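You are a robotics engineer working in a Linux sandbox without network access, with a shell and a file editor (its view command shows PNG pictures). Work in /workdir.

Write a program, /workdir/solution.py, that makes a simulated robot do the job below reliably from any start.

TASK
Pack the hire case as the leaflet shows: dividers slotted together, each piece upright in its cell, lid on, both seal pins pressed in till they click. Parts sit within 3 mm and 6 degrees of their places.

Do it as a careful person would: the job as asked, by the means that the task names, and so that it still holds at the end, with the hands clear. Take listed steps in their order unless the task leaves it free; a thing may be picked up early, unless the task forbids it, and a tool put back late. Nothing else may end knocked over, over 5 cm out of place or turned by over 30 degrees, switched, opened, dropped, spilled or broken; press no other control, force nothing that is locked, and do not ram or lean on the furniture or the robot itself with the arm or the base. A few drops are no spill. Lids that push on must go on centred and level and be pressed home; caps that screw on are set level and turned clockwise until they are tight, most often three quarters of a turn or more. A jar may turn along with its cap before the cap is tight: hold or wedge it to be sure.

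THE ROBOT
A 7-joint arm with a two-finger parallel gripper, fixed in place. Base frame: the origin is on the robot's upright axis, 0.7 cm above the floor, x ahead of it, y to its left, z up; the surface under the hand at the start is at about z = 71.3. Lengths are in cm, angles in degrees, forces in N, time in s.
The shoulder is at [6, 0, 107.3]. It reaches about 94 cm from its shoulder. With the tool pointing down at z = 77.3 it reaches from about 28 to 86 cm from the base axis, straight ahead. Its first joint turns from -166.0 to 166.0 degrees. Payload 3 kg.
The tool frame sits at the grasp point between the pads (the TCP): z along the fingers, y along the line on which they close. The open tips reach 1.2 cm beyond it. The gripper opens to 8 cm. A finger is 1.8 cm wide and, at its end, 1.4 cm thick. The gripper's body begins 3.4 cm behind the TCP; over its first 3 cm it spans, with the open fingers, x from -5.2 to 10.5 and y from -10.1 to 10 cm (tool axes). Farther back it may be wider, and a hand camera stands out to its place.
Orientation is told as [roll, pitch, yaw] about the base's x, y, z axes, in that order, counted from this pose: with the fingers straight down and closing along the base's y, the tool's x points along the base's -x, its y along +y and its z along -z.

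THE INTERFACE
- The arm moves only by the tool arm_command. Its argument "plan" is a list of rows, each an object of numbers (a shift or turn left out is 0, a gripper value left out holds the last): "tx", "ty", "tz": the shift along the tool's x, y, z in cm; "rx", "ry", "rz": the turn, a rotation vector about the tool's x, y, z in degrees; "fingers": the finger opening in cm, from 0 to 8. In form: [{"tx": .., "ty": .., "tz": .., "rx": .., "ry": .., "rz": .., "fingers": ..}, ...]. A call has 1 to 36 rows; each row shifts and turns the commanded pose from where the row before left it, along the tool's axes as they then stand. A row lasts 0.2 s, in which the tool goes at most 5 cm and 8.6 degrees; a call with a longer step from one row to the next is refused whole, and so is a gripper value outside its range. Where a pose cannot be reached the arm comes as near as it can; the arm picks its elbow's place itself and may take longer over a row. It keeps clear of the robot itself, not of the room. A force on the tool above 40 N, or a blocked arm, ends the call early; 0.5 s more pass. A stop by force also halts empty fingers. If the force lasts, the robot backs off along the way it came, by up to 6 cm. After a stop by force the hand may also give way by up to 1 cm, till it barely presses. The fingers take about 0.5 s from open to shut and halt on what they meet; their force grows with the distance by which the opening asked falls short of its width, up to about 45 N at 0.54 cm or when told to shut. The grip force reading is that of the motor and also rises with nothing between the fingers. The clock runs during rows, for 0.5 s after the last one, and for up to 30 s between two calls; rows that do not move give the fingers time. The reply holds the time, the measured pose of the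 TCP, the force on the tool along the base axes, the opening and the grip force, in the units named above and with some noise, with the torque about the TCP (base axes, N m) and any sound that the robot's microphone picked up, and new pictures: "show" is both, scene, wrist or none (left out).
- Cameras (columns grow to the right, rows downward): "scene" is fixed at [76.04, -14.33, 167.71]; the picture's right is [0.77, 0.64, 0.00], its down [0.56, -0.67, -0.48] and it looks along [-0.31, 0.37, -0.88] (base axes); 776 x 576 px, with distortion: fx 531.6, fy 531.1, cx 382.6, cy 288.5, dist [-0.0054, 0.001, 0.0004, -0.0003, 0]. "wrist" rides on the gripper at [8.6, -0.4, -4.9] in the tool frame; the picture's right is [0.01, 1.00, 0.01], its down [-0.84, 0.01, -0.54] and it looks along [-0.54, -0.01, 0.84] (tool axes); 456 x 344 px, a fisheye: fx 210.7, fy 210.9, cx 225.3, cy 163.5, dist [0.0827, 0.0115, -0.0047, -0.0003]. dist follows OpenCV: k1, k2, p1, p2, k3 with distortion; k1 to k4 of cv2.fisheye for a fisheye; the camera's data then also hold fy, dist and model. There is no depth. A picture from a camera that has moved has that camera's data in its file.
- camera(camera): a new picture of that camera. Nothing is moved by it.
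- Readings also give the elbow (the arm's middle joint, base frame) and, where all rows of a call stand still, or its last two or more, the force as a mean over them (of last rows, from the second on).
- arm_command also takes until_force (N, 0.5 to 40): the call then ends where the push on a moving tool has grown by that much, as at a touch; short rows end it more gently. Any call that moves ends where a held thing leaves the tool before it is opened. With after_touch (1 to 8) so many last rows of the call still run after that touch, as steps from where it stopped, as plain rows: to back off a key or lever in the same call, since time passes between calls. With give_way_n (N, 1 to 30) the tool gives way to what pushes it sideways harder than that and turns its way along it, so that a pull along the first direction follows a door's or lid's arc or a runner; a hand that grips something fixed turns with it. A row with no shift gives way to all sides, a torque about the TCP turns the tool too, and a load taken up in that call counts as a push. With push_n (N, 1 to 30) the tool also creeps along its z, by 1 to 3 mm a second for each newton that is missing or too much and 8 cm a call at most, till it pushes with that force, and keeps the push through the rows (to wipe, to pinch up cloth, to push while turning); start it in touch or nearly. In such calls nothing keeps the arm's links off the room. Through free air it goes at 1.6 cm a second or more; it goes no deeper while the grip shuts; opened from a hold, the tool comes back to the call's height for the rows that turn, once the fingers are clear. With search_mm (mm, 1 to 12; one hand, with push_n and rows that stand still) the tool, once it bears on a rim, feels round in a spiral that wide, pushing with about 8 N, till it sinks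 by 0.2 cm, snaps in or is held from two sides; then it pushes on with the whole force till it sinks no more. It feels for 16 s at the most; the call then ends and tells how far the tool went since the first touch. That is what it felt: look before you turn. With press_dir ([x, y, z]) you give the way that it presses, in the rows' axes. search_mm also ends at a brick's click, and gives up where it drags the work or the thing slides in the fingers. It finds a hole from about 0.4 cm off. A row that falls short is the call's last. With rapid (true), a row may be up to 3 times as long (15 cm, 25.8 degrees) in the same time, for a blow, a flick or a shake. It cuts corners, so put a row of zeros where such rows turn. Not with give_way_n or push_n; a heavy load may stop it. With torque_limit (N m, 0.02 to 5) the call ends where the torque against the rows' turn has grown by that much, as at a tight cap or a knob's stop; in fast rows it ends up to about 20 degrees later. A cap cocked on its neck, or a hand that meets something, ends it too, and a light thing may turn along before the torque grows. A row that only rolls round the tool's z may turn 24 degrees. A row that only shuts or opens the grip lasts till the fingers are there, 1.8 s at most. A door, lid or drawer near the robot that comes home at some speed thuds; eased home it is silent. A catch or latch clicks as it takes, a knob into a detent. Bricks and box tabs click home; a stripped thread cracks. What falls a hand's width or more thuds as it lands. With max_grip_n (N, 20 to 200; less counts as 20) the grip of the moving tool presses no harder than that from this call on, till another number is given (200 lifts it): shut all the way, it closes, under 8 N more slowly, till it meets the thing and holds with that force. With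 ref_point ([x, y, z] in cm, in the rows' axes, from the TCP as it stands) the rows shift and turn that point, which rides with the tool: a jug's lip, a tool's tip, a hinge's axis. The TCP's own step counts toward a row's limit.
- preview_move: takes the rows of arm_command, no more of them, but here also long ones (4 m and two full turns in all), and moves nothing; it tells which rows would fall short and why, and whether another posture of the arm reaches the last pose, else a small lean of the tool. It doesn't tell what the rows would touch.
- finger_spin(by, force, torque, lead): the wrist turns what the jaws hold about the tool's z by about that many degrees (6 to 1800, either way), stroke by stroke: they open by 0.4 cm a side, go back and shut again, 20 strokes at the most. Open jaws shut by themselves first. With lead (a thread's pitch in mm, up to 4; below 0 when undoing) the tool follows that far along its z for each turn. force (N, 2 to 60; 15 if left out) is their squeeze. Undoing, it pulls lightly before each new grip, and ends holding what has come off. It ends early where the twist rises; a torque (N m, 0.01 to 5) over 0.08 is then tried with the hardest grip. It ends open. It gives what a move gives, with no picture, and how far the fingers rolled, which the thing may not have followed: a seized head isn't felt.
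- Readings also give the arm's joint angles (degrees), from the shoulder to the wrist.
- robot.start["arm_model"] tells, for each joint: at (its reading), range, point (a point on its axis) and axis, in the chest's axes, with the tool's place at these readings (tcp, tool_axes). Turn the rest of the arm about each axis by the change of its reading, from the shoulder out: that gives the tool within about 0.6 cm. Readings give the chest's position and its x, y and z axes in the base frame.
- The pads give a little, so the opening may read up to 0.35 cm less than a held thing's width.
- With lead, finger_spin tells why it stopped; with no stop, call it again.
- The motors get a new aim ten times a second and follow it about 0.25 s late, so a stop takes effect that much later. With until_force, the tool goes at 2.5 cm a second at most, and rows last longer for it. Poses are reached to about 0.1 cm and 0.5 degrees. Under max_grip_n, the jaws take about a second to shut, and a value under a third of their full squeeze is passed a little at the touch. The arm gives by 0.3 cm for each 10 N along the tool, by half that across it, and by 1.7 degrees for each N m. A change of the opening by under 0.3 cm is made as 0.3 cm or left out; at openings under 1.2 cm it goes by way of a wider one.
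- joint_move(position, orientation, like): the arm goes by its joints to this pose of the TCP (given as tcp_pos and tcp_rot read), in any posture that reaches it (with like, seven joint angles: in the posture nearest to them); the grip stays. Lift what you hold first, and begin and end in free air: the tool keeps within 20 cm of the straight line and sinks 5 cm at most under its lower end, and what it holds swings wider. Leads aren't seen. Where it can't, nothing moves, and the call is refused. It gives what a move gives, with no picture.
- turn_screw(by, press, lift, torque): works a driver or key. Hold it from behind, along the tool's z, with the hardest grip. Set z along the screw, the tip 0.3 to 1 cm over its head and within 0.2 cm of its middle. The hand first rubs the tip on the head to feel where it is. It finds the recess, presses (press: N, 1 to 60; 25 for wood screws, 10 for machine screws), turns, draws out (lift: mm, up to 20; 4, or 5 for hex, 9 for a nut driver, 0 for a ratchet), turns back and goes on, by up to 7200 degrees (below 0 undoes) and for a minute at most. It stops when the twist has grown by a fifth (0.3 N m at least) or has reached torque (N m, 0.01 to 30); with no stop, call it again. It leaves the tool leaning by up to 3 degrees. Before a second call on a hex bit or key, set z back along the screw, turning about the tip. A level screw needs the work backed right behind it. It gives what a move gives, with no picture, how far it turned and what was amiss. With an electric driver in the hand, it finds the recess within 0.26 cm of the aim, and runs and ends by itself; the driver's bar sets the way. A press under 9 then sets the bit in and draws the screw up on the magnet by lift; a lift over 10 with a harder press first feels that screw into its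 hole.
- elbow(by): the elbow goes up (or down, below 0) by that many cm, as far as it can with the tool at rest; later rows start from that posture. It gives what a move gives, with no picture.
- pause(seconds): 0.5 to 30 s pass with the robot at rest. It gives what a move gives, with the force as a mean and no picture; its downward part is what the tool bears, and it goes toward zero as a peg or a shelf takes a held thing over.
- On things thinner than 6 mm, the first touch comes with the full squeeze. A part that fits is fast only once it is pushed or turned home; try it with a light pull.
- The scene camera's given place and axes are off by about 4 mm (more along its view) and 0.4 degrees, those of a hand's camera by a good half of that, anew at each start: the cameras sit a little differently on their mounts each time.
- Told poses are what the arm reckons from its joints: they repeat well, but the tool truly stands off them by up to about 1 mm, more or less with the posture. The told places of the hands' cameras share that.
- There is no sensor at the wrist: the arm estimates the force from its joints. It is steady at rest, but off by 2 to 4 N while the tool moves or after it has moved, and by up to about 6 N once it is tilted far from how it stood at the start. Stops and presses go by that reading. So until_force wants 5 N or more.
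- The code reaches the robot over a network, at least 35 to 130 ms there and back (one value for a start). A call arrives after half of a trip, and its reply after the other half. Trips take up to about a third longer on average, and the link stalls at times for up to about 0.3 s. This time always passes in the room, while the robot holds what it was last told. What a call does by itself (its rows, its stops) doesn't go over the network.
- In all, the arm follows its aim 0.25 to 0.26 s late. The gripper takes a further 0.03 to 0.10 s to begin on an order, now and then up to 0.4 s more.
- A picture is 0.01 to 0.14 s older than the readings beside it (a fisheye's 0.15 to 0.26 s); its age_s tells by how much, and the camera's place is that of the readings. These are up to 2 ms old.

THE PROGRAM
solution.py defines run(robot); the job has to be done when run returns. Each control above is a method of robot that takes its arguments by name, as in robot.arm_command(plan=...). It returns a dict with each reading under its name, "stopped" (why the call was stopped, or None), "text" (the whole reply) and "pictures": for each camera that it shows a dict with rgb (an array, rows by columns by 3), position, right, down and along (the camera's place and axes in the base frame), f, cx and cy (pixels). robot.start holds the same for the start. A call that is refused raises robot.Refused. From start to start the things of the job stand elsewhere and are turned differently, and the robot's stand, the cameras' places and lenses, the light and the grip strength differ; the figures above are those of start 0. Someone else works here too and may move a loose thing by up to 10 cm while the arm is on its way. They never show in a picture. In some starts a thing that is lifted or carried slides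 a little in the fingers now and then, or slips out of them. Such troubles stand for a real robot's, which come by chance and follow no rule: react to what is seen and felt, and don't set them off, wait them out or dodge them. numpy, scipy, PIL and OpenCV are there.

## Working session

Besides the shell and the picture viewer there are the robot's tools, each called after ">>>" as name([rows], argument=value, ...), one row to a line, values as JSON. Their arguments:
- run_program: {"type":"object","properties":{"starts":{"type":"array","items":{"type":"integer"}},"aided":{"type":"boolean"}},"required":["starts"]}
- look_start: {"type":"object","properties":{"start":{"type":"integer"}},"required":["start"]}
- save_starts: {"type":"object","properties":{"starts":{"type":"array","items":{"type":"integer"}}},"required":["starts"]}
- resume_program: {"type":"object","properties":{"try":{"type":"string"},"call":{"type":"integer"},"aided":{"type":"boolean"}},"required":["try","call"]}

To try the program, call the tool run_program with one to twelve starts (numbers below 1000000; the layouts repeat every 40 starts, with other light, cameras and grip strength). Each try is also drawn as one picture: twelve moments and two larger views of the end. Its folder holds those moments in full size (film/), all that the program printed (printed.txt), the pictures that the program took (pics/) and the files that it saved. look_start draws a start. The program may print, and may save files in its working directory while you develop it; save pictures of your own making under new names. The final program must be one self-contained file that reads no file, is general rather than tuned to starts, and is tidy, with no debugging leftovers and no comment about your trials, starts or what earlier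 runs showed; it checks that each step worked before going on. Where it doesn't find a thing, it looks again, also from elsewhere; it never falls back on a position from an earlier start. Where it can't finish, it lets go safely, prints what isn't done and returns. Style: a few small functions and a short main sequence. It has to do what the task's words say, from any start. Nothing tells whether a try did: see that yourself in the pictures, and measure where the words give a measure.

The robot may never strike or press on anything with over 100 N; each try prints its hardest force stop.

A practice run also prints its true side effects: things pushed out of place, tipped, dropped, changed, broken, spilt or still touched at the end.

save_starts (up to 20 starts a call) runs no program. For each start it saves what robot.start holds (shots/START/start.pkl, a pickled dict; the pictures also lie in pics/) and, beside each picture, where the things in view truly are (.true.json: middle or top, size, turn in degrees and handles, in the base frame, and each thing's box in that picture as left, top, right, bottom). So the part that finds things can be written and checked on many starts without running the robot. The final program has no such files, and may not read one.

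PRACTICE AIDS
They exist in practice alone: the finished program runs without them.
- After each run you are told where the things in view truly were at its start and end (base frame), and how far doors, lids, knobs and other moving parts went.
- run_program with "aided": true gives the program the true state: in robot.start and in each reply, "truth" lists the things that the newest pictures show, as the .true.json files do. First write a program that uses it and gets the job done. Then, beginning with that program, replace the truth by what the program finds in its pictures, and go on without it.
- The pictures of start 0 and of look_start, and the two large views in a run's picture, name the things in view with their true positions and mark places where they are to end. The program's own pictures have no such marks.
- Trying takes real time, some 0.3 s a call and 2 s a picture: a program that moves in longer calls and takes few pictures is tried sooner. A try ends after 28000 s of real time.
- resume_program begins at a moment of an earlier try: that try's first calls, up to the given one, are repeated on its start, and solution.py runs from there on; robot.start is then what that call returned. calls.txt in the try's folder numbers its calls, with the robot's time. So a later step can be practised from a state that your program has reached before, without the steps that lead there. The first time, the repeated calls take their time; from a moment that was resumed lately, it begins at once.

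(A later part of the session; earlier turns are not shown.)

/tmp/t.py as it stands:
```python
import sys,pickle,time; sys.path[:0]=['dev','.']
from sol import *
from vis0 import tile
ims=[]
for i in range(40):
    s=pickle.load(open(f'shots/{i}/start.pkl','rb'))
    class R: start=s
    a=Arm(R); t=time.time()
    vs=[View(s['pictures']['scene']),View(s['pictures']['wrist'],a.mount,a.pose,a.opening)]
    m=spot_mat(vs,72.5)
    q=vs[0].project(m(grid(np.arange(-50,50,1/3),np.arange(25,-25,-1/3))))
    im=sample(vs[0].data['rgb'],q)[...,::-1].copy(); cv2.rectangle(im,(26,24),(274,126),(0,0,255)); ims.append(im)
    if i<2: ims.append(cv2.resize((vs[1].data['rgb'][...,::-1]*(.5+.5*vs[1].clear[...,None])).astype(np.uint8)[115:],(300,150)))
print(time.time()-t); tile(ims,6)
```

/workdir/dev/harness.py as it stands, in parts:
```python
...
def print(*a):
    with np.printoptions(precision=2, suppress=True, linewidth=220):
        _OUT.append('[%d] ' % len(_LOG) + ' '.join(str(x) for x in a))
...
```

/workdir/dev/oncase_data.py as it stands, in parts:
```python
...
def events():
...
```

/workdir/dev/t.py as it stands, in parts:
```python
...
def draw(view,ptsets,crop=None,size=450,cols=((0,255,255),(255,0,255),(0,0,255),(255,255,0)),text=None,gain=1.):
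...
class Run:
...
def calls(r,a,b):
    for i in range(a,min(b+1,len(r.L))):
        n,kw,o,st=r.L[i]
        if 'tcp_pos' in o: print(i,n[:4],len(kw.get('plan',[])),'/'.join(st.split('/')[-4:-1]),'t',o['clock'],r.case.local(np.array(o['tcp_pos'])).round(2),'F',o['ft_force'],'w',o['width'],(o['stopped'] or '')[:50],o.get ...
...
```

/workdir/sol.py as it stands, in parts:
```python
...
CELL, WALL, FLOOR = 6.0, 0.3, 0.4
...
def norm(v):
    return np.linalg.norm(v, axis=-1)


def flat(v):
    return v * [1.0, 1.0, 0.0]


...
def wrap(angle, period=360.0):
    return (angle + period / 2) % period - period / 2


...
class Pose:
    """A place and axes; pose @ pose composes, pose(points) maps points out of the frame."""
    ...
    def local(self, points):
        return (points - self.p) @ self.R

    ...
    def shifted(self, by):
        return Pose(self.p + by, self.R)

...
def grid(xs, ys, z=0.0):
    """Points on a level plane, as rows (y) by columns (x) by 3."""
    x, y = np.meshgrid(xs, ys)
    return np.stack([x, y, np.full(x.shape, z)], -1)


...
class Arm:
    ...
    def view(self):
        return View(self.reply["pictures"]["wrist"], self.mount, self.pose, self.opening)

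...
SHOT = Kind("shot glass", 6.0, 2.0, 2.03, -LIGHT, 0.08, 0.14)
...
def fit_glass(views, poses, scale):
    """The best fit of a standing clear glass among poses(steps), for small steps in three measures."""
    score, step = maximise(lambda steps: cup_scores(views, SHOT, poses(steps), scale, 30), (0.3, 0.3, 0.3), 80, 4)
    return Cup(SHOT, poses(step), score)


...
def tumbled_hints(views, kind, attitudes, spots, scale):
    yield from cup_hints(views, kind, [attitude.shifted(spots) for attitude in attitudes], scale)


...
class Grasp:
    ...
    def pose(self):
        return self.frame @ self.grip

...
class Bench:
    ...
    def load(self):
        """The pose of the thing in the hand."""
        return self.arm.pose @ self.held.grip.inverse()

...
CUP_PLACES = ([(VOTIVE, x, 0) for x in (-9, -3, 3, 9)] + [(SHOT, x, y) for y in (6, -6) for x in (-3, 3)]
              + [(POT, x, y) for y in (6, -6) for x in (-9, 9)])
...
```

```bash
cd /workdir && cat > /tmp/f3.py <<'E'
exec(open('/workdir/dev/td.py').read())
r=Run('062_start155')
for i,l in enumerate(r.L):
    if '/lift/' in l[3] and 'divider' in l[3]:
        calls(r,i-1,i); print('      ',l[2]['stopped'], l[2]['wrist_torque'])
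E
timeout 300 python3 /tmp/f3.py | cut -c1-170; awk -F'[][]' '$2>=410 && $2<=480' runs/062_start152/out.txt | cut -c1-230; echo;  awk -F'[][]' '$2>=100 && $2<=330' runs/062_start154/out.txt | grep -v "scoop\| pin \| lid " | cut -c1-170
```

```text
46 arm_ 7 lift/feel/follow t 161.6 [-29.59  -9.45   6.36] F [0.8, 0.2, -1.3] w 0.31   
       None [-0.05, 0.05, -0.1]
75 arm_ 7 lift/feel/follow t 234.6 [-33.05 -12.14   6.28] F [0.0, -0.2, -0.9] w 0.31   
       None [0.17, -0.08, -0.14]
104 arm_ 7 lift/feel/follow t 307.7 [-30.64 -14.87   6.27] F [0.2, -0.2, -1.5] w 0.31   
       None [-0.03, -0.11, -0.18]
133 arm_ 7 lift/feel/follow t 377.9 [-39.52 -20.12   3.33] F [0.7, 0.4, -0.5] w 0.31 stopped in row 2: the force on the tool changed by  
       stopped in row 2: the force on the tool changed by as much as was asked; the commanded pose now lies on the row's line, as far along as the tool got [0.04, 0.0, 0.
133 arm_ 7 lift/feel/follow t 377.9 [-39.52 -20.12   3.33] F [0.7, 0.4, -0.5] w 0.31 stopped in row 2: the force on the tool changed by  
134 arm_ 4 lift/release/grip t 379.7 [-39.52 -20.13   3.32] F [0.4, 0.3, -0.7] w 1.69   
       None [0.02, -0.02, -0.01]
134 arm_ 4 lift/release/grip t 379.7 [-39.52 -20.13   3.32] F [0.4, 0.3, -0.7] w 1.69   
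135 arm_ 5 release/shift/follow t 381.3 [-39.52 -20.13   6.34] F [-0.5, 0.6, -1.0] w 1.69   
       None [-0.03, -0.18, -0.13]
171 arm_ 7 lift/feel/follow t 505.5 [-33.67 -17.88   6.33] F [-1.6, 1.6, -0.6] w 0.31   
       None [-0.14, -0.25, -0.15]
200 arm_ 7 lift/feel/follow t 575.3 [-32.96 -20.78   3.33] F [0.5, 1.4, -1.6] w 0.31 stopped in row 2: the force on the tool changed by  
       stopped in row 2: the force on the tool changed by as much as was asked; the commanded pose now lies on the row's line, as far along as the tool got [0.07, -0.21, 
200 arm_ 7 lift/feel/follow t 575.3 [-32.96 -20.78   3.33] F [0.5, 1.4, -1.6] w 0.31 stopped in row 2: the force on the tool changed by  
201 arm_ 4 lift/release/grip t 577.1 [-32.92 -20.8    3.31] F [0.1, -0.1, -1.4] w 1.69   
       None [0.01, -0.17, 0.09]
201 arm_ 4 lift/release/grip t 577.1 [-32.92 -20.8    3.31] F [0.1, -0.1, -1.4] w 1.69   
202 arm_ 5 release/shift/follow t 578.7 [-32.91 -20.82   6.31] F [0.2, 0.5, -2.4] w 1.69   
       None [-0.07, -0.01, -0.12]
236 arm_ 7 lift/feel/follow t 690.7 [-31.97 -20.9    3.4 ] F [-0.8, 0.5, -0.4] w 0.31 stopped in row 3: the force on the tool changed by  
       stopped in row 3: the force on the tool changed by as much as was asked; the commanded pose now lies on the row's line, as far along as the tool got [-0.05, -0.19,
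236 arm_ 7 lift/feel/follow t 690.7 [-31.97 -20.9    3.4 ] F [-0.8, 0.5, -0.4] w 0.31 stopped in row 3: the force on the tool changed by  
237 arm_ 4 lift/release/grip t 692.3 [-31.94 -20.95   3.41] F [-0.3, -0.5, -1.0] w 1.69   
       None [0.08, -0.1, 0.08]
237 arm_ 4 lift/release/grip t 692.3 [-31.94 -20.95   3.41] F [-0.3, -0.5, -1.0] w 1.69   
238 arm_ 5 release/shift/follow t 693.9 [-31.89 -21.     6.45] F [-0.1, 0.2, -1.0] w 1.69   
       None [-0.11, -0.04, -0.08]
272 arm_ 7 lift/feel/follow t 805.5 [-33.84 -20.7    3.4 ] F [0.4, 0.9, -1.2] w 0.31 stopped in row 2: the force on the tool changed by  
       stopped in row 2: the force on the tool changed by as much as was asked; the commanded pose now lies on the row's line, as far along as the tool got [-0.06, -0.21,
272 arm_ 7 lift/feel/follow t 805.5 [-33.84 -20.7    3.4 ] F [0.4, 0.9, -1.2] w 0.31 stopped in row 2: the force on the tool changed by  
273 arm_ 4 lift/release/grip t 807.5 [-33.84 -20.71   3.4 ] F [-0.2, 0.6, -1.2] w 1.69   
       None [-0.07, -0.18, 0.1]
273 arm_ 4 lift/release/grip t 807.5 [-33.84 -20.71   3.4 ] F [-0.2, 0.6, -1.2] w 1.69   
274 arm_ 5 release/shift/follow t 809.1 [-33.88 -20.74   6.4 ] F [-0.2, 0.1, -1.3] w 1.69   
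       None [-0.08, 0.01, -0.03]
306 arm_ 7 lift/feel/follow t 909.6 [-28.34 -21.25   3.42] F [2.4, -1.3, 1.0] w 0.31 stopped in row 2: the force on the tool changed by  
       stopped in row 2: the force on the tool changed by as much as was asked; the commanded pose now lies on the row's line, as far along as the tool got [0.03, -0.2, -
306 arm_ 7 lift/feel/follow t 909.6 [-28.34 -21.25   3.42] F [2.4, -1.3, 1.0] w 0.31 stopped in row 2: the force on the tool changed by  
307 arm_ 4 lift/release/grip t 911.4 [-28.36 -21.27   3.33] F [0.2, -0.1, -0.3] w 1.69   
       None [0.0, -0.14, 0.08]
307 arm_ 4 lift/release/grip t 911.4 [-28.36 -21.27   3.33] F [0.2, -0.1, -0.3] w 1.69   
308 arm_ 5 release/shift/follow t 913.1 [-28.41 -21.3    6.39] F [-0.2, -0.5, -0.8] w 1.69   
       None [-0.01, -0.15, 0.04]
342 arm_ 7 lift/feel/follow t 1024.2 [-37.44 -20.4    3.35] F [0.5, 0.7, -0.7] w 0.31 stopped in row 2: the force on the tool changed by  
       stopped in row 2: the force on the tool changed by as much as was asked; the commanded pose now lies on the row's line, as far along as the tool got [-0.08, -0.01,
342 arm_ 7 lift/feel/follow t 1024.2 [-37.44 -20.4    3.35] F [0.5, 0.7, -0.7] w 0.31 stopped in row 2: the force on the tool changed by  
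343 arm_ 4 lift/release/grip t 1025.9 [-37.44 -20.41   3.35] F [-0.1, 0.3, -0.6] w 1.69   
       None [-0.09, 0.02, 0.05]
343 arm_ 4 lift/release/grip t 1025.9 [-37.44 -20.41   3.35] F [-0.1, 0.3, -0.6] w 1.69   
344 arm_ 5 release/shift/follow t 1027.5 [-37.4  -20.42   6.34] F [0.0, -0.2, -1.2] w 1.69   
       None [0.06, 0.08, -0.12]
378 arm_ 7 lift/feel/follow t 1132.1 [-27.09 -21.44   3.4 ] F [0.2, 1.4, -1.4] w 0.31 stopped in row 2: the force on the tool changed by  
       stopped in row 2: the force on the tool changed by as much as was asked; the commanded pose now lies on the row's line, as far along as the tool got [0.03, -0.16, 
378 arm_ 7 lift/feel/follow t 1132.1 [-27.09 -21.44   3.4 ] F [0.2, 1.4, -1.4] w 0.31 stopped in row 2: the force on the tool changed by  
379 arm_ 4 lift/release/grip t 1133.9 [-27.14 -21.56   3.38] F [-0.2, 0.7, -1.7] w 1.69   
       None [0.06, -0.08, -0.02]
379 arm_ 4 lift/release/grip t 1133.9 [-27.14 -21.56   3.38] F [-0.2, 0.7, -1.7] w 1.69   
380 arm_ 5 release/shift/follow t 1135.5 [-27.1  -21.52   6.36] F [0.3, 0.1, -1.3] w 1.69   
       None [-0.02, -0.16, -0.05]
416 arm_ 7 lift/feel/follow t 1260.1 [-38.57 -20.4    6.3 ] F [-0.5, 0.2, -0.4] w 0.31   
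       None [-0.19, -0.18, -0.13]
[412]   down [ 0.02 -0.06 -0.14] [-0.26 -0.05  0.03] 4.28
[418]   examined sauce pot [  9.21 -15.29] 0 0.73 [(0, 43, 0.94), (85, 179, 0.22), (34, 70, 0.31)]
[420] sauce pot [35.66 -3.01  0.  ] 0 grasp [73. 40.  0. -0.] 2.6 relook [-0.08 -0.07] 0.99
[425]   aside [-15.16 -15.17   0.  ] [66. 56. 78. 41. -0.  0.]
[430]   down [ 0.06 -0.04 -0.02] [-0.09  0.05  0.14] 4.28
[436]   examined sauce pot [-15.16 -15.17] 0 0.8 [(0, 43, 0.92), (90, 2, 0.22)]
[436] TROUBLE the hand has no room
[438]   seen [0.42 0.49] 0.43 0.33
[448]   examined shot glass [  1.12 -17.22] 0 0.31 [(0, 43, 0.12), (180, -47, -0.0), (85, -152, 0.15)]
[451]   examined shot glass [41.66  9.13] 9 0.3 [(11, 0, 0.58), (169, 180, 0.6), (91, -171, 0.17)]
[451] cups [('sa', 29.7, -11.6, 0, 0.87), ('sa', 9.4, -15.4, 0, 0.83), ('sa', -15.1, -15.1, 0, 0.81), ('sa', 29.9, -22.7, 11, 0.8), ('sh', 43.1, 9.6, 169, 0.6)]
[454] pin [ 17.46 -15.27   1.02] 0 90 0.99
[456] pin [ 17.13 -24.87   0.42] -20 90 0.98
[456] TROUBLE the hand has no room
[458]   seen [-0.05  0.04] 0.49 0.47
[468]   examined shot glass [  1.09 -17.14] 0 0.31 [(0, 43, 0.13), (180, -47, 0.04), (90, 167, 0.18)]
[471]   examined shot glass [41.58  9.17] 9 0.29 [(11, 0, 0.55), (169, 180, 0.51), (87, -171, 0.15)]
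[471] cups [('sa', 9.4, -15.3, 0, 0.85), ('sa', 29.7, -11.5, 0, 0.84), ('sa', -15.1, -15.1, 0, 0.84), ('sa', 29.9, -22.6, 11, 0.84), ('sh', 41.9, 9.6, 11, 0.55)]
[474] pin [ 17.15 -24.81   0.42] -20 90 0.99
[476] pin [ 17.48 -15.19   1.02] 0 90 0.99
[478] shot glass [41.9   9.59 -0.23] 11 grasp [ 87. 144. -13. -28.] 2.6 relook [-0.06 -0.09] 0.46

[102]   fallen 17.4 [-30.02 -20.55  -0.18] 6 False
[102] store [-34.15   8.32  -0.31] [(17.4, -28.9, -15.3, 0.0), (17.4, -29.7, -18.1, 0.0), (17.4, -30.0, -20.6, -0.2)] 2
[105] divider 17.4 grasp [0.   0.   3.28] 1.0 relook [ 0.01 -0.05  0.  ] 1.0
[120]   down [-0.02 -0.03 -0.  ] [-0.1   0.1  -0.08] 0.27
[124]   seen [ 0.04  0.02 -0.07] [-0.   -0.06  0.13] 1.0
[131]   stray score 0.64
[134]   fallen 17.4 [-30.03 -21.    -0.13] 1 False
[134] store [-34.19   8.3   -0.3 ] [(17.4, -28.9, -15.3, 0.0)] 1
[137] divider 17.4 grasp [0.   0.   3.28] 1.6 relook [-0.01 -0.02  0.  ] 0.99
[152]   down [ 0.15 -0.01  0.01] [-0.1  -0.1  -0.17] 0.27
[156]   track [-0.04 -0.12  0.  ] 0.27 0.98
[156]   seen [-0.02 -0.02 -0.08] [ 0.   -0.1  -0.28] 1.0
[163]   stray score 0.59
[166]   fallen 17.4 [-30.14 -20.76  -0.09] 1 False
[166] store [-34.1    8.58  -0.3 ] [(17.4, -30.1, -20.8, -0.1)] 0
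[167]   plan True [0.08 0.01 1.59] 0.33 1.4 -7.8
[179]   down [-0.02  0.01  0.2 ] [-0.05 -0.02 -0.05] 0.27
[189]   stray score 0.51
[192]   fallen 17.4 [-33.57   3.83   4.09] 97 True
[192] store [-34.1    8.58  -0.31] [(17.4, -33.6, 3.8, 4.1)] 0
[193]   plan True [-4.58  1.93  1.5 ] 3.9 1.4 -3.3
[208]   down [-0.05  0.02 -0.12] [-0.02  0.07 -0.  ] 3.78
[230]   stray score 0.45
[233]   fallen 17.4 [-33.72   6.12   3.67] 46 True
[233] store [-34.28   8.97  -0.3 ] [(17.4, -33.7, 6.1, 3.7)] 0
[234]   plan True [-4.28  1.34  1.5 ] 2.89 1.4 -3.6
[257]   down [-0.08  0.06  0.05] [ 0.19  0.12 -0.06] 0.27
[267] store [-34.28   8.98  -0.34] [] 0
[267] TROUBLE no such divider is to be seen
[270]   seen [ 0.01 -0.15  1.09] [-0.   -1.04 -0.19] 0.12
[277] cups [('vo', 30.5, -19.9, 0, 0.78), ('vo', 20.8, -19.4, 0, 0.72), ('vo', 5.3, -19.2, 0, 0.71), ('vo', 42.2, -16.3, 9, 0.69), ('sa', 33.2, -7.0, 0, 0.79), ('sa', 31.
[289] store [-34.25   9.03  -0.31] [(17.4, -33.5, 3.7, 3.6)] 1
[292] divider 17.4 grasp [0.   0.   3.28] 1.6 relook [-0.22 -0.11 -0.  ] 0.96
[307]   down [ 0.04  0.04 -0.42] [ 0.1  -0.11 -0.07] 0.27
[311]   track [0.04 0.14 0.  ] 0.51 0.97
[311]   seen [-0.03  0.07 -0.03] [-0.   -0.04 -0.49] 1.0
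[318] cups [('vo', 30.3, -20.3, 0, 0.8), ('vo', 5.1, -19.3, 0, 0.73), ('vo', 20.6, -19.7, 0, 0.69), ('vo', 42.0, -16.8, 9, 0.68), ('sa', 33.1, -7.4, 0, 0.78), ('sa', 39.8
[320] votive glass [ 30.27 -20.34   0.  ] 0 grasp [58. 49.  0. -0.] 2.6 relook [-0.06 -0.01] 0.86
[324]   drawn in [-0.62  0.78  0.6 ]
```

```bash
cd /workdir && cat > /tmp/f4.py <<'E'
exec(open('/workdir/dev/td.py').read())
r=Run('062_start155'); r.mat=Pose(*pickle.load(open(r.path+'/cal2.pkl','rb'))[:2]); last=None
for i in r.idx:
    if i>415: break
    T=[t for t in r.L[i][2].get('truth') or [] if 'short' in t['name'] and r.case.local(np.array(t['centre']))[1]<-19.8]
    if T:
        t=T[0]; s=(r.case.local(np.array(t['centre'])).round(1).tolist(),round(wrap(t['yaw']-r.case.yaw,180)),t['tilt'],t['foot_top_z'])
        if s!=last: print(i,s); last=s
ims=[]
for i in (126,127,194,301,409,410):
    i=max(j for j in r.idx if j<=i); v=r.view(i); c=r.case([-32,-20.6,1])
    ims.append(draw(v,[c],crop=c+grid([-10,10],[-3,3]).reshape(-1,3),size=500,text=i))
cv2.imwrite('/tmp/a.png',np.vstack([np.hstack(ims[k:k+3]) for k in (0,3)]))
E
rm -f /tmp/a.png; timeout 300 python3 /tmp/f4.py | cut -c1-200; grep -c "a part is caught" runs/0[3-6]*/out.txt | grep -v ":0"
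```

```text
0 ([-32.8, -20.7, 2.0], -5, 0, [72.1, 76.1])
204 ([-32.9, -20.8, 2.0], -5, 0, [72.1, 76.1])
346 ([-32.8, -20.9, 2.0], -5, 0, [72.1, 76.1])
runs/033_start57/out.txt:1
runs/036_start75/out.txt:1
runs/038_start41/out.txt:1
runs/062_start155/out.txt:7
```

View /tmp/a.png

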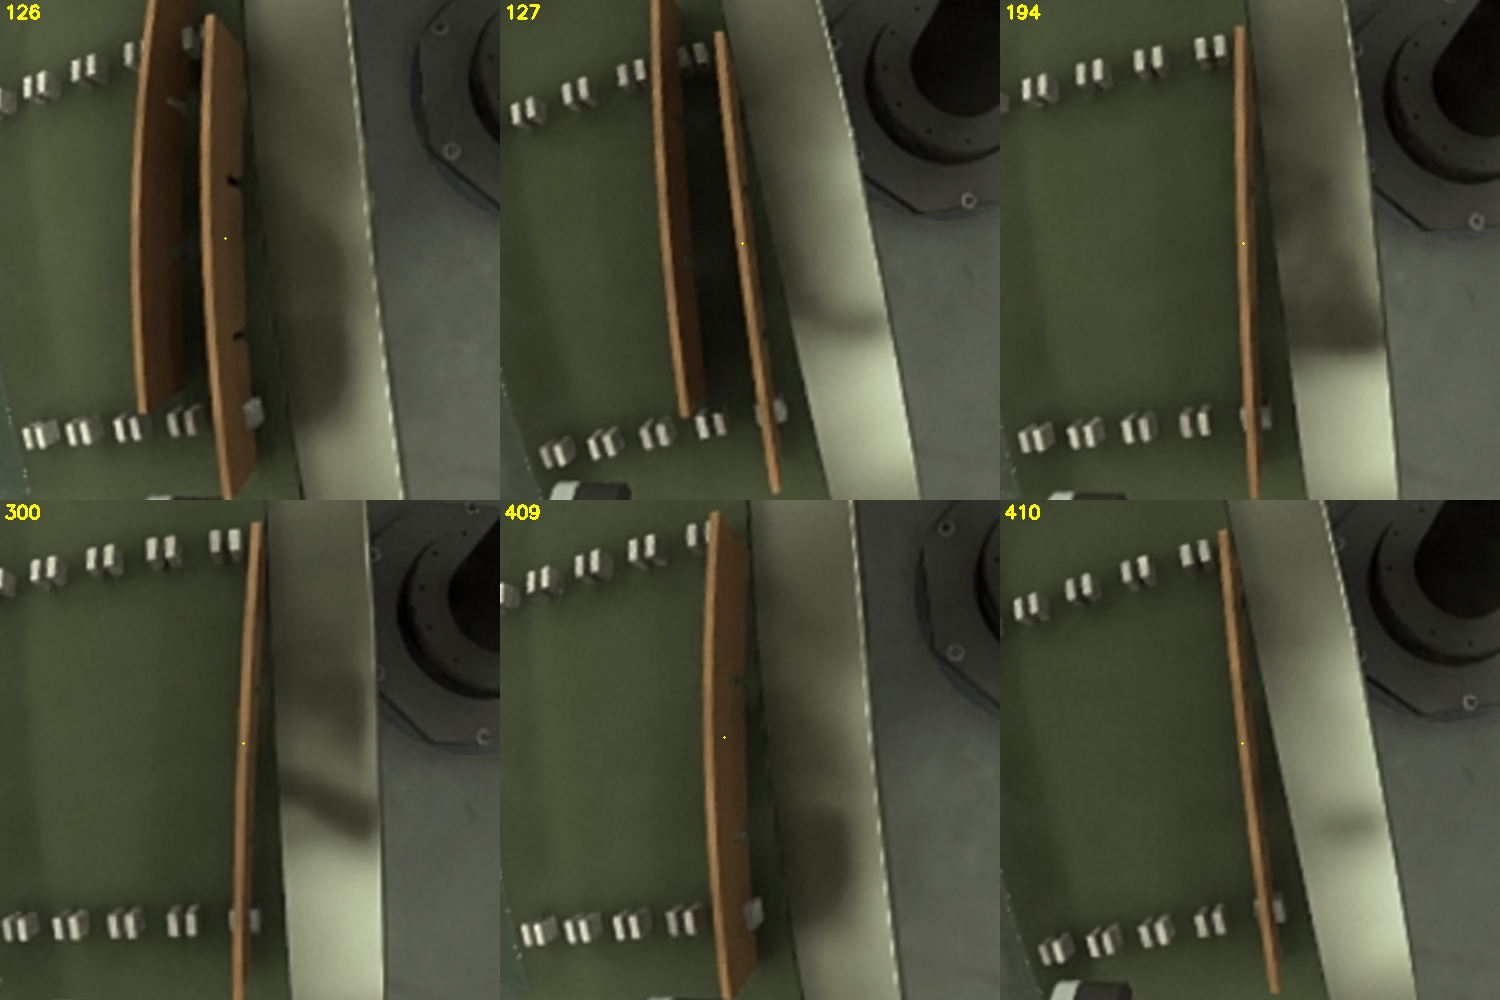

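```bash
cd /workdir; for d in runs/05[4-6]*; do echo $d; head -c 500 $d/printed.txt; echo; done; sed -n 256,266p runs/052_start145/calls.txt | cut -c1-200; cat > /tmp/f5.py <<'E'
exec(open('/workdir/dev/td.py').read())
r=Run('062_start161'); calls(r,335,338)
c=np.array([54.8,44.2,79.5]); print(r.case.local(c),r.scale)
ids=[i for i in r.idx if 336<i<470 and norm(flat(np.array(r.L[i][2]['pictures']['wrist']['position'])-c))<16]
print(len(ids),[(i,r.L[i][3].split('/')[-6]) for i in ids][:20])
ims=[draw(r.view(i),[c],crop=c+grid([-5,5],[-5,5]).reshape(-1,3),size=300,text=i) for i in ids[:10]]
cv2.imwrite('/tmp/a.png',np.vstack([np.hstack(ims[k:k+5]) for k in (0,5)]))
E
rm -f /tmp/a.png; timeout 300 python3 /tmp/f5.py | cut -c1-500; awk -F'[][]' '$2>=328 && $2<=545' runs/062_start161/out.txt | grep -v " pin \| seen " | cut -c1-150 | head -50
```

```text
runs/054_start145
clock: 1155.7
tcp_pos: [55.1, 33.1, 94.56]
tcp_rot: [0.0, 9.9, -176.3]
ft_force: [1.4, 0.5, -0.3]
mean force: [1.27, 0.33, -0.33]
wrist_torque: [0.04, 0.14, 0.2]
width: 8.02
grasp_force: 0.1
joint angles: [81.3, 19.3, -47.1, 123.5, 15.0, 35.6, -158.5]
elbow: [14.4, 14.71, 135.29]
joints allow a turn about the tool's z of: [310.0, -60.0]
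chest position: [-0.0, 0.01, 107.32]
chest axes: [[1.0, 0.0, 0.0], [0.0, 1.0, 0.0], [0.0, 0.0, 1.0]]

runs/055_start145
clock: 954.3
tcp_pos: [24.66, 47.05, 76.6]
tcp_rot: [-1.3, 2.5, 128.9]
ft_force: [19.3, 4.3, 6.9]
mean force: [6.26, 2.53, 2.35]
wrist_torque: [0.5, -0.18, 0.28]
width: 1.86
grasp_force: 35.2
joint angles: [87.4, 29.4, -15.8, 133.6, 15.2, 18.9, -69.8]
elbow: [9.3, 22.31, 130.89]
joints allow a turn about the tool's z of: [220.0, -190.0]
chest position: [0.03, 0.01, 107.32]
chest axes: [[1.0, 0.0, -0.0003], [0.0, 1.0, 0.0], [0.0003, 0.0, 1.0]]

runs/056_start145
clock: 955.7
tcp_pos: [24.08, 46.25, 83.59]
tcp_rot: [0.1, 3.7, 129.4]
ft_force: [7.9, -1.7, -23.0]
wrist_torque: [-0.01, -0.26, 0.33]
width: 1.86
grasp_force: 35.1
joint angles: [93.8, 18.2, -23.2, 136.6, 8.3, 28.9, -65.2]
elbow: [8.09, 17.21, 135.01]
joints allow a turn about the tool's z of: [200.0, -160.0]
chest position: [0.03, 0.04, 107.32]
chest axes: [[1.0, 0.0, -0.0003], [0.0, 1.0, -0.0003], [0.0003, 0.0003, 1.0]]

256 950.5 s arm_command
257 952.5 s arm_command
258 954.3 s arm_command
259 955.7 s arm_command
260 957.9 s arm_command
261 960.0 s arm_command
262 961.6 s arm_command
263 962.6 s arm_command
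264 965.8 s arm_command
265 968.0 s arm_command
266 972.7 s arm_command
336 arm_ 9 bring_cup/go/follow t 889.2 [ 7.58  3.46 12.9 ] F [-0.2, 0.3, -0.2] w 1.69 stopped in row 7: the held thing left the tool; th  
337 arm_ 4 let_go/release/grip t 891.0 [ 7.6   3.47 12.93] F [0.5, -0.1, 0.1] w 7.09   
338 arm_ 5 release/shift/follow t 892.7 [ 7.57  3.44 15.89] F [1.1, -0.4, -0.9] w 7.09   
[13.85  -0.875  6.07 ] 0.9659930553888979
20 [(340, 'cup_in_cell'), (346, 'survey_cups'), (350, 'examine_cup'), (351, 'examine_cup'), (352, 'examine_cup'), (353, 'examine_cup'), (356, 'examine_cup'), (370, 'survey_cups'), (371, 'survey_cups'), (375, 'survey_cups'), (378, 'examine_cup'), (393, 'cup_in_cell'), (395, 'cup_in_cell'), (397, 'cup_in_cell'), (399, 'cup_in_cell'), (405, 'examine_pin'), (419, 'cup_in_cell'), (430, 'cup_in_cell'), (453, 'survey_cups'), (457, 'examine_cup')]
[331] shot glass [23.46 -7.27  0.  ] 0 grasp [61. 28.  0. -0.] 2.6 relook [0.04 0.1 ] 0.53
[337] TROUBLE stopped in row 7: the held thing left the tool; the commanded pose is now the measured one
[351]   examined shot glass [  1.19 -16.2 ] 0 0.33 [(0, 41, 0.14), (180, -49, 0.06), (94, -12, 0.32)]
[354]   examined shot glass [14.13 -0.25] 0 0.27 [(0, 41, 0.13), (180, -49, 0.02), (89, 148, 0.28)]
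[357]   examined shot glass [ -3.14 -16.28] 0 0.26 [(0, 41, 0.13), (180, -49, -0.01), (89, -166, 0.27)]
[360]   examined shot glass [-13.3   22.18] 90 0.38 [(0, 41, 0.05), (180, -49, 0.02), (89, -41, 0.16)]
[363]   examined shot glass [-10.09  22.56] 90 0.26 [(0, 41, 0.15), (180, -49, 0.19), (95, -166, 0.2)]
[366]   examined shot glass [-35.52 -16.53] 90 0.24 [(0, 41, 0.13), (180, -49, 0.1), (88, 59, 0.21)]
[370]   examined shot glass [ 55.56 -18.51] 90 0.23 [(0, 41, 0.04), (180, -49, 0.08)]
[370] cups [('sa', 31.8, -0.7, 0, 0.7), ('sa', 6.7, -19.3, 0, 0.7), ('sa', 42.5, -9.5, 0, 0.65), ('sa', 41.6, 4.7, 0, 0.61), ('sh', 26.2, -1.5, 0, 0.5
[379]   examined shot glass [  1.19 -16.26] 0 0.28 [(0, 41, 0.13), (180, -49, -0.05), (92, -13, 0.39)]
[381]   ends [  0.78 -17.96   1.94] 93 -13 0.33
[384]   examined shot glass [-13.3   22.18] 90 0.38 [(0, 41, 0.08), (180, -49, -0.01), (91, -41, 0.15)]
[387]   examined shot glass [-10.09  22.56] 90 0.26 [(0, 41, 0.17), (180, -49, 0.21), (89, -50, 0.17)]
[390]   examined shot glass [-35.52 -16.53] 90 0.24 [(0, 41, 0.13), (180, -49, 0.09), (93, -33, 0.2)]
[393]   examined shot glass [-23.12 -26.93] 90 0.22 [(0, 41, 0.02), (180, -49, 0.01), (90, 158, 0.22)]
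[393] cups [('sa', 31.9, -0.7, 0, 0.8), ('sa', 42.5, -9.4, 0, 0.74), ('sa', 41.6, 4.8, 0, 0.7), ('sa', 6.7, -19.3, 0, 0.69), ('sh', 26.1, -1.5, 0, 0.5
[408] shot glass [26.17 -1.54  0.  ] 0 grasp [68. 73.  0. -0.] 2.6 relook [-0.06  0.18] 0.48
[417]   down [0.06 0.03 0.02] [ 0.    0.   -0.21] 4.13
[428]   down [0.04 0.05 0.01] [ 0.1  -0.    0.13] 4.13
[433] shot glass [29.57 14.87 -0.6 ] 0 grasp [ 84.  12.   3. -15.] 2.6 relook [-0.19 -0.05] 0.53
[437]   drawn in [ 0.33 -4.99  0.6 ]
[445]   down [ 0.04  0.06 -0.05] [ 0.14 -0.    0.14] 4.26
[458]   examined shot glass [  1.3  -16.23] 0 0.32 [(0, 41, 0.12), (180, -49, -0.02), (95, -13, 0.31)]
[463]   unwound [42.9, -23.4, 13.1, 140.3, 5.9, 62.8, -4.8]
[464]   examined shot glass [ 51.65 -27.23] 0 0.28 [(0, 41, 0.15), (180, -49, 0.05), (93, -91, 0.38)]
[467]   examined shot glass [ -1.41 -21.69] 0 0.27 [(10, -90, 0.05), (170, 90, -0.03), (90, 40, 0.19)]
[470]   examined shot glass [ -4.64 -16.17] 0 0.25 [(0, 41, 0.16), (180, -49, 0.08), (91, 22, 0.22)]
[473]   examined shot glass [-12.5   22.18] 90 0.34 [(0, 41, 0.05), (180, -49, 0.04), (91, 150, 0.22)]
[476]   examined shot glass [-14.1   21.78] 90 0.34 [(0, 41, 0.02), (180, -49, -0.01), (95, -165, 0.24)]
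[480]   examined shot glass [-13.22   9.5 ] 90 0.26 [(0, 41, 0.03), (180, -49, -0.0), (91, -69, 0.3)]
[483]   examined shot glass [-38.32 -18.93] 90 0.26 [(0, 41, 0.14), (180, -49, 0.03), (92, 24, 0.16)]
[486]   examined shot glass [-10.09  22.56] 90 0.25 [(0, 41, 0.14), (180, -49, 0.0), (89, 139, 0.18)]
[489]   examined shot glass [-35.52 -16.93] 90 0.25 [(0, 41, 0.13), (180, -49, 0.08), (93, 157, 0.17)]
[493]   examined shot glass [ 26.31 -26.57] 90 0.25 [(0, 41, 0.04), (180, -49, 0.01), (91, -159, 0.2)]
[496]   examined shot glass [-23.12 -26.93] 90 0.23 [(0, 41, 0.03), (180, -49, 0.01), (90, -157, 0.2)]
[496] cups [('sa', 6.8, -19.3, 0, 0.74), ('sa', 31.9, -0.7, 0, 0.68), ('sa', 42.6, -9.4, 0, 0.63), ('sa', 41.6, 4.8, 0, 0.6)]
[505]   examined shot glass [ -1.46 -21.7 ] 0 0.27 [(10, -90, 0.05), (170, 90, 0.01), (92, 166, 0.26)]
[508]   examined shot glass [  1.52 -16.23] 0 0.27 [(0, 41, 0.12), (180, -49, -0.01), (89, -12, 0.3)]
[511]   examined shot glass [ -4.64 -16.17] 0 0.25 [(0, 41, 0.14), (180, -49, 0.07), (90, 119, 0.17)]
[514]   examined shot glass [-12.5   22.18] 90 0.34 [(0, 41, 0.07), (180, -49, 0.06), (90, 149, 0.2)]
[517]   examined shot glass [-14.1   21.78] 90 0.34 [(0, 41, 0.04), (180, -49, 0.04), (92, 137, 0.14)]
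[520]   examined shot glass [-38.32 -18.93] 90 0.26 [(0, 41, 0.13), (180, -49, -0.01), (92, 26, 0.2)]
[523]   examined shot glass [-10.09  22.56] 90 0.25 [(0, 41, 0.16), (180, -49, 0.01), (88, 11, 0.2)]
[526]   examined shot glass [-35.52 -16.93] 90 0.25 [(0, 41, 0.14), (180, -49, 0.08), (91, 41, 0.16)]
[529]   examined shot glass [-23.12 -26.93] 90 0.23 [(0, 41, 0.02), (180, -49, 0.01), (90, -176, 0.23)]
[529] cups [('sa', 32.0, -0.7, 0, 0.8), ('sa', 42.6, -9.4, 0, 0.73), ('sa', 41.6, 4.8, 0, 0.73), ('sa', 6.8, -19.3, 0, 0.73)]
[540] TROUBLE no shot glass is to be seen
```

View /tmp/a.png

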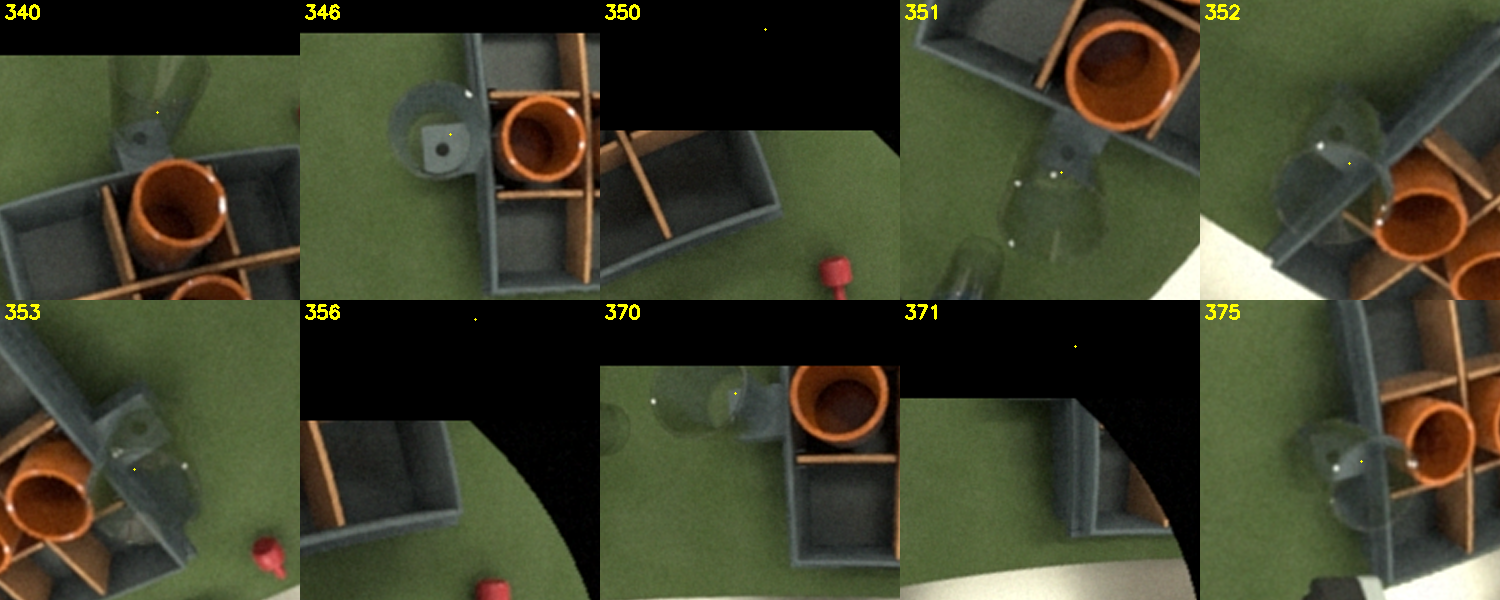

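```bash
cd /workdir && cat dev/oncase_data.py; cat dev/inj_case.py | head -40; ls -d runs/045*; grep -c perched runs/0[4-6]*/out.txt | grep -v ":0"
```

```text
exec(open('/workdir/dev/td.py').read())
def events():
    for r in runs('045_*'):
        txt=open(r.path+'/out.txt').read(); n=int(re.search(r'PACKED (\d+)',txt).group(1))
        for m in re.finditer(r'\[(\d+)\] DROP (\w+ \w+) \S+ \S+ case (\[.*?\]) (\S+)\n(?:.*\n)*?\[(\d+)\] TRUE',txt):
            a,b=int(m.group(1)),int(m.group(5)); kind=[k for k in KINDS if k.name==m.group(2)][0]
            case=Pose(np.array(eval(m.group(3))),turn(float(m.group(4))*Z))
            far=[i for i in r.idx if a<=i<b][-3:]; near=[i for i in r.idx if i>=b][:3]
            packed=CUP_PLACES[:n]
            T=[t for t in r.L[far[-1]][2]['truth'] if t['name'] in [k.name for k in KINDS]]
            T=[t for t in T if all(norm(np.array(t['centre'])-case(r.scale*np.array([x,y,3.3])))>1 for _,x,y in packed) and outside(*case.local(np.array(t['centre']))[:2],r.scale*RIM)<1]
            yield r,case,kind,packed,far,near,T
            r.cache.clear()

def pack_cups(bench):
    survey_cups(bench)
    rng = np.random.default_rng(int(abs(bench.case.p[0]) * 1e4))
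    n = int(rng.choice([1, 4, 4, 4, 5, 5, 5, 8, 9]))
    for place in CUP_PLACES[:n]:
        persist(bench, bring_cup, cup_is_in, *place)
    print("PACKED", n)
    for (kind, _, _), x in zip(CUP_PLACES[n:], rng.permutation([-8.5, 0, 8.5])):
        try:
            take_cup(bench, kind)
            x, y = x + rng.uniform(-2, 2), rng.uniform(-8, 7)
            over = bench.above(Pose(bench.at(x, y).p, bench.held.frame.R) @ bench.held.grip, 13)
            way = towards(bench.case.yaw + rng.uniform(90, 180)) * rng.uniform(0.5, 3)
            bench.go(over.shifted(-1.5 * way), lowest=19)
            rows = rows_through([bench.arm.aim.shifted(k * way) for k in range(4)])
            rows[2]["fingers"] = 6.5
            bench.arm._command("arm_command", plan=rows); bench.arm.aim = bench.arm.pose; bench.held = None
            bench.arm.shift(7 * Z)
        except Trouble as e:
            print("TROUBLE", e); bench.let_go(); bench.cups = []
            continue
        print("DROP", kind.name, x, y, "case", bench.case.p.tolist(), bench.case.yaw)
        for yaw in (-60, 45, 150):
            bench.look_at(bench.case([0, 0, 5]), 25, yaw, 18)
        T = [t for t in bench.arm.reply["truth"] if t["name"] == kind.name]
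        free = [t for t in T if all(norm(np.array(t["centre"]) - bench.at(a, b, 3.3).p) > 1 for _, a, b in bench.packed)]
        t = min(free, key=lambda t: norm(np.array(t["centre"]) - bench.at(x, y, 5).p), default=None)
        if t:
            print("TRUE", bench.case.local(np.array(t["centre"])), t["tilt"])
            for yaw in (-60, 45, 150):
                bench.look_at(np.array(t["centre"]), 21, yaw, 25)
def close_case(bench): pass
def seal_case(bench): pass
runs/045_start114
runs/045_start117
runs/045_start118
runs/045_start119
runs/045_start120
runs/045_start121
runs/045_start80
runs/045_start81
runs/045_start82
runs/045_start84
runs/045_start87
runs/045_start92
runs/046_start114/out.txt:4
runs/046_start119/out.txt:7
runs/046_start80/out.txt:15
runs/046_start82/out.txt:9
runs/046_start84/out.txt:4
runs/046_start87/out.txt:3
runs/047_start118/out.txt:2
runs/047_start119/out.txt:2
runs/047_start121/out.txt:1
runs/047_start81/out.txt:4
```

```bash
cd /workdir && cat > /tmp/f6.py <<'E'
exec(open('/workdir/dev/oncase_data.py').read())
cv2.setNumThreads(1)
UP=[Pose(z*Z) for z in (3.2,4.3,6.2)]
def probe(r,case,packed,ids,T):
    V=[r.view(i) for i in ids]; s=r.scale
    spots=case(grid(np.arange(-16,16,0.4),np.arange(-10,10,0.4))); out=[]
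    for h in tumbled_hints(V,SHOT,[Pose(s*u.p) for u in UP],spots,s):
        if all(norm(h.pose([0,0,3])-case(s*np.array([x,y,FLOOR+3])))>4 for _,x,y in packed):
            c=fit_glass(V,lambda steps:h.pose.shifted(steps),s); out.append((round(float(c.support),2),case.local(c.pose([0,0,3])).round(1).tolist()))
            if len(out)==4: break
    print(r.k,[(t['name'][:2],case.local(np.array(t['centre'])).round(1).tolist(),t['tilt']) for t in T],'=>',sorted(out,reverse=True)[:2],flush=True)
r=Run('062_start161'); t=[dict(name='shot',centre=[54.8,44.2,79.5],tilt=0)]
probe(r,r.case,CUP_PLACES[:4],[351,352,353],t); probe(r,r.case,CUP_PLACES[:4],[346,370,375],t)
for r,case,kind,packed,far,near,T in events(): probe(r,case,packed,far,T)
E
timeout 570 python3 /tmp/f6.py | cut -c1-220
```

```text
161 [('sh', [13.8, -0.9, 6.1], 0)] => [(0.52, [3.7, -1.2, 9.4]), (0.43, [3.7, -5.3, 6.2])]
161 [('sh', [13.8, -0.9, 6.1], 0)] => [(0.37, [3.8, 4.7, 6.6]), (0.37, [-1.8, 4.8, 7.3])]
80 [('sh', [8.1, -6.3, 3.3], 0)] => [(0.45, [-8.4, 0.1, 8.9]), (0.43, [7.9, -5.4, 5.7])]
80 [('sh', [2.8, -6.2, 3.3], 0), ('sh', [8.3, -6.3, 3.3], 0)] => [(0.46, [7.8, -5.3, 6.2]), (0.44, [-8.7, 0.0, 8.4])]
80 [('sh', [-7.6, 1.0, 8.0], 62), ('sh', [2.8, -6.2, 3.3], 0), ('sh', [8.3, -6.3, 3.3], 0)] => [(0.46, [7.9, -5.4, 5.7]), (0.38, [3.2, -5.9, 8.6])]
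81 [('vo', [-0.8, -1.4, 6.9], 0)] => [(0.38, [7.7, -1.0, 6.8]), (0.38, [3.4, -5.3, 5.7])]
81 [('vo', [-0.8, -1.4, 6.9], 0), ('vo', [8.2, -0.2, 3.2], 0)] => [(0.47, [7.6, -0.4, 9.2]), (0.4, [-8.2, -0.2, 9.1])]
82 [('sh', [-8.9, 6.5, 3.3], 0)] => [(0.48, [-8.6, 0.0, 9.2]), (0.38, [7.9, -5.4, 6.3])]
82 [('sh', [9.0, -6.4, 5.1], 45), ('sh', [-8.9, 6.5, 3.3], 0)] => [(0.48, [-8.5, 0.1, 9.1]), (0.38, [-8.4, 6.0, 5.3])]
82 [('sh', [9.1, -6.4, 5.0], 44), ('sh', [-2.0, -5.3, 3.3], 0), ('sh', [-8.9, 6.5, 3.3], 0)] => [(0.48, [-8.6, 0.1, 9.2]), (0.37, [-8.4, 6.0, 5.3])]
84 [('sh', [-8.8, -5.7, 3.3], 0)] => [(0.43, [-8.5, -0.0, 9.0]), (0.39, [8.0, -5.3, 6.7])]
84 [('sh', [-8.8, -5.7, 3.3], 0), ('sh', [0.7, 2.7, 7.2], 54)] => [(0.43, [-8.5, -0.0, 9.0]), (0.4, [8.1, -5.3, 6.6])]
84 [('sh', [-8.8, -5.7, 3.3], 0), ('sh', [0.7, 2.7, 7.2], 55), ('sh', [7.9, -6.0, 3.3], 0)] => [(0.43, [-8.5, -0.1, 9.1]), (0.42, [7.9, -5.3, 5.5])]
87 [('sh', [-9.7, -0.5, 9.3], 0)] => [(0.42, [-8.9, -0.3, 9.1]), (0.41, [3.3, -0.0, 8.4])]
87 [('sh', [-9.7, -0.5, 9.3], 0), ('sh', [3.2, 5.3, 3.5], 0)] => [(0.42, [3.4, -0.0, 8.7]), (0.42, [-9.0, 0.0, 9.0])]
87 [('sh', [-9.7, -0.5, 9.3], 0), ('sh', [9.5, 5.7, 5.1], 119), ('sh', [3.0, 5.3, 3.5], 0)] => [(0.41, [-9.0, -0.0, 9.0]), (0.36, [3.1, 4.7, 5.6])]
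92 [('sh', [-0.6, -0.3, 9.3], 0)] => [(0.48, [-9.0, 0.0, 9.3]), (0.36, [8.2, -5.3, 6.7])]
92 [('sh', [8.2, 6.8, 3.4], 0), ('sh', [-0.6, -0.3, 9.3], 0)] => [(0.48, [-9.0, 0.0, 9.0]), (0.39, [3.5, 0.4, 9.3])]
92 [('sh', [8.2, 6.8, 3.4], 0), ('sh', [-0.6, -0.3, 9.3], 0)] => [(0.49, [-9.0, 0.0, 9.2]), (0.35, [8.1, 6.5, 9.9])]
114 [('sh', [9.2, 6.3, 5.0], 47)] => [(0.48, [-8.8, -0.2, 9.3]), (0.44, [3.3, -0.1, 9.4])]
114 [('sh', [-8.1, -5.3, 3.4], 0), ('sh', [9.2, 6.3, 5.0], 47)] => [(0.48, [-8.8, -0.2, 8.9]), (0.44, [3.2, -0.1, 9.4])]
114 [('sh', [-8.1, -5.3, 3.4], 0), ('sh', [8.1, 6.3, 3.4], 0), ('sh', [2.4, 5.4, 4.1], 141)] => [(0.48, [-8.8, -0.2, 9.1]), (0.4, [8.1, 5.6, 5.6])]
117 [('sa', [-8.8, 5.2, 4.6], 50)] => [(0.44, [3.3, -0.0, 8.5]), (0.41, [7.9, -5.3, 5.9])]
117 [('sa', [-8.8, 5.2, 4.6], 50), ('sa', [0.5, 2.6, 7.1], 49)] => [(0.49, [-8.4, -0.1, 9.1]), (0.43, [7.9, -5.2, 5.7])]
117 [('sa', [-8.8, 5.2, 4.6], 49), ('sa', [0.5, 2.6, 7.1], 50)] => [(0.47, [-8.4, -0.1, 9.1]), (0.43, [8.9, -5.7, 8.5])]
118 [('sa', [0.5, 2.9, 7.4], 52)] => [(0.34, [8.1, -5.3, 5.9]), (0.31, [7.9, 5.2, 6.2])]
118 [('sa', [0.5, 2.9, 7.4], 52), ('sa', [-8.4, 5.2, 3.1], 0)] => [(0.42, [-8.3, 5.2, 8.1]), (0.42, [-8.5, 0.1, 9.1])]
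118 [('sa', [0.4, 2.9, 7.2], 52), ('sa', [-8.4, 5.2, 3.1], 0)] => [(0.4, [-8.4, 5.3, 8.8]), (0.36, [8.0, -5.3, 6.1])]
119 [('vo', [8.7, -5.5, 3.3], 0)] => [(0.51, [8.9, -5.5, 9.1]), (0.39, [3.2, -5.5, 5.9])]
119 [('vo', [8.7, -5.5, 3.3], 0), ('vo', [-1.4, 3.3, 7.1], 0)] => [(0.51, [8.8, -5.7, 8.7]), (0.39, [7.8, -0.9, 6.9])]
119 [('vo', [-8.2, 6.3, 5.0], 47), ('vo', [8.7, -5.5, 3.3], 0), ('vo', [-1.5, 3.2, 7.1], 0)] => [(0.5, [8.9, -5.6, 8.5]), (0.36, [8.1, -0.7, 5.5])]
120 [('sh', [2.7, 5.1, 3.3], 0)] => [(0.42, [-8.8, 0.0, 8.4]), (0.37, [3.1, 5.1, 5.5])]
120 [('sh', [8.9, 5.2, 4.8], 47), ('sh', [2.7, 5.1, 3.3], 0)] => [(0.43, [-8.6, 0.1, 8.6]), (0.4, [2.9, 5.4, 5.3])]
120 [('sh', [-10.0, 0.7, 7.9], 56), ('sh', [8.9, 5.2, 4.8], 47), ('sh', [2.7, 5.1, 3.3], 0)] => [(0.41, [3.0, 5.0, 5.8]), (0.38, [8.3, -5.3, 5.5])]
121 [('sh', [2.3, 5.2, 3.3], 0)] => [(0.39, [8.5, -0.3, 8.7]), (0.38, [7.9, -5.4, 6.0])]
121 [('sh', [9.0, -6.3, 4.9], 45), ('sh', [2.3, 5.2, 3.3], 0)] => [(0.38, [3.3, -5.4, 5.5]), (0.36, [-0.6, 2.6, 9.5])]
121 [('sh', [9.0, -6.3, 4.9], 45), ('sh', [-9.5, -1.3, 8.9], 0), ('sh', [2.3, 5.2, 3.3], 0)] => [(0.43, [-9.4, -1.3, 9.0]), (0.38, [3.2, -5.5, 5.4])]
```

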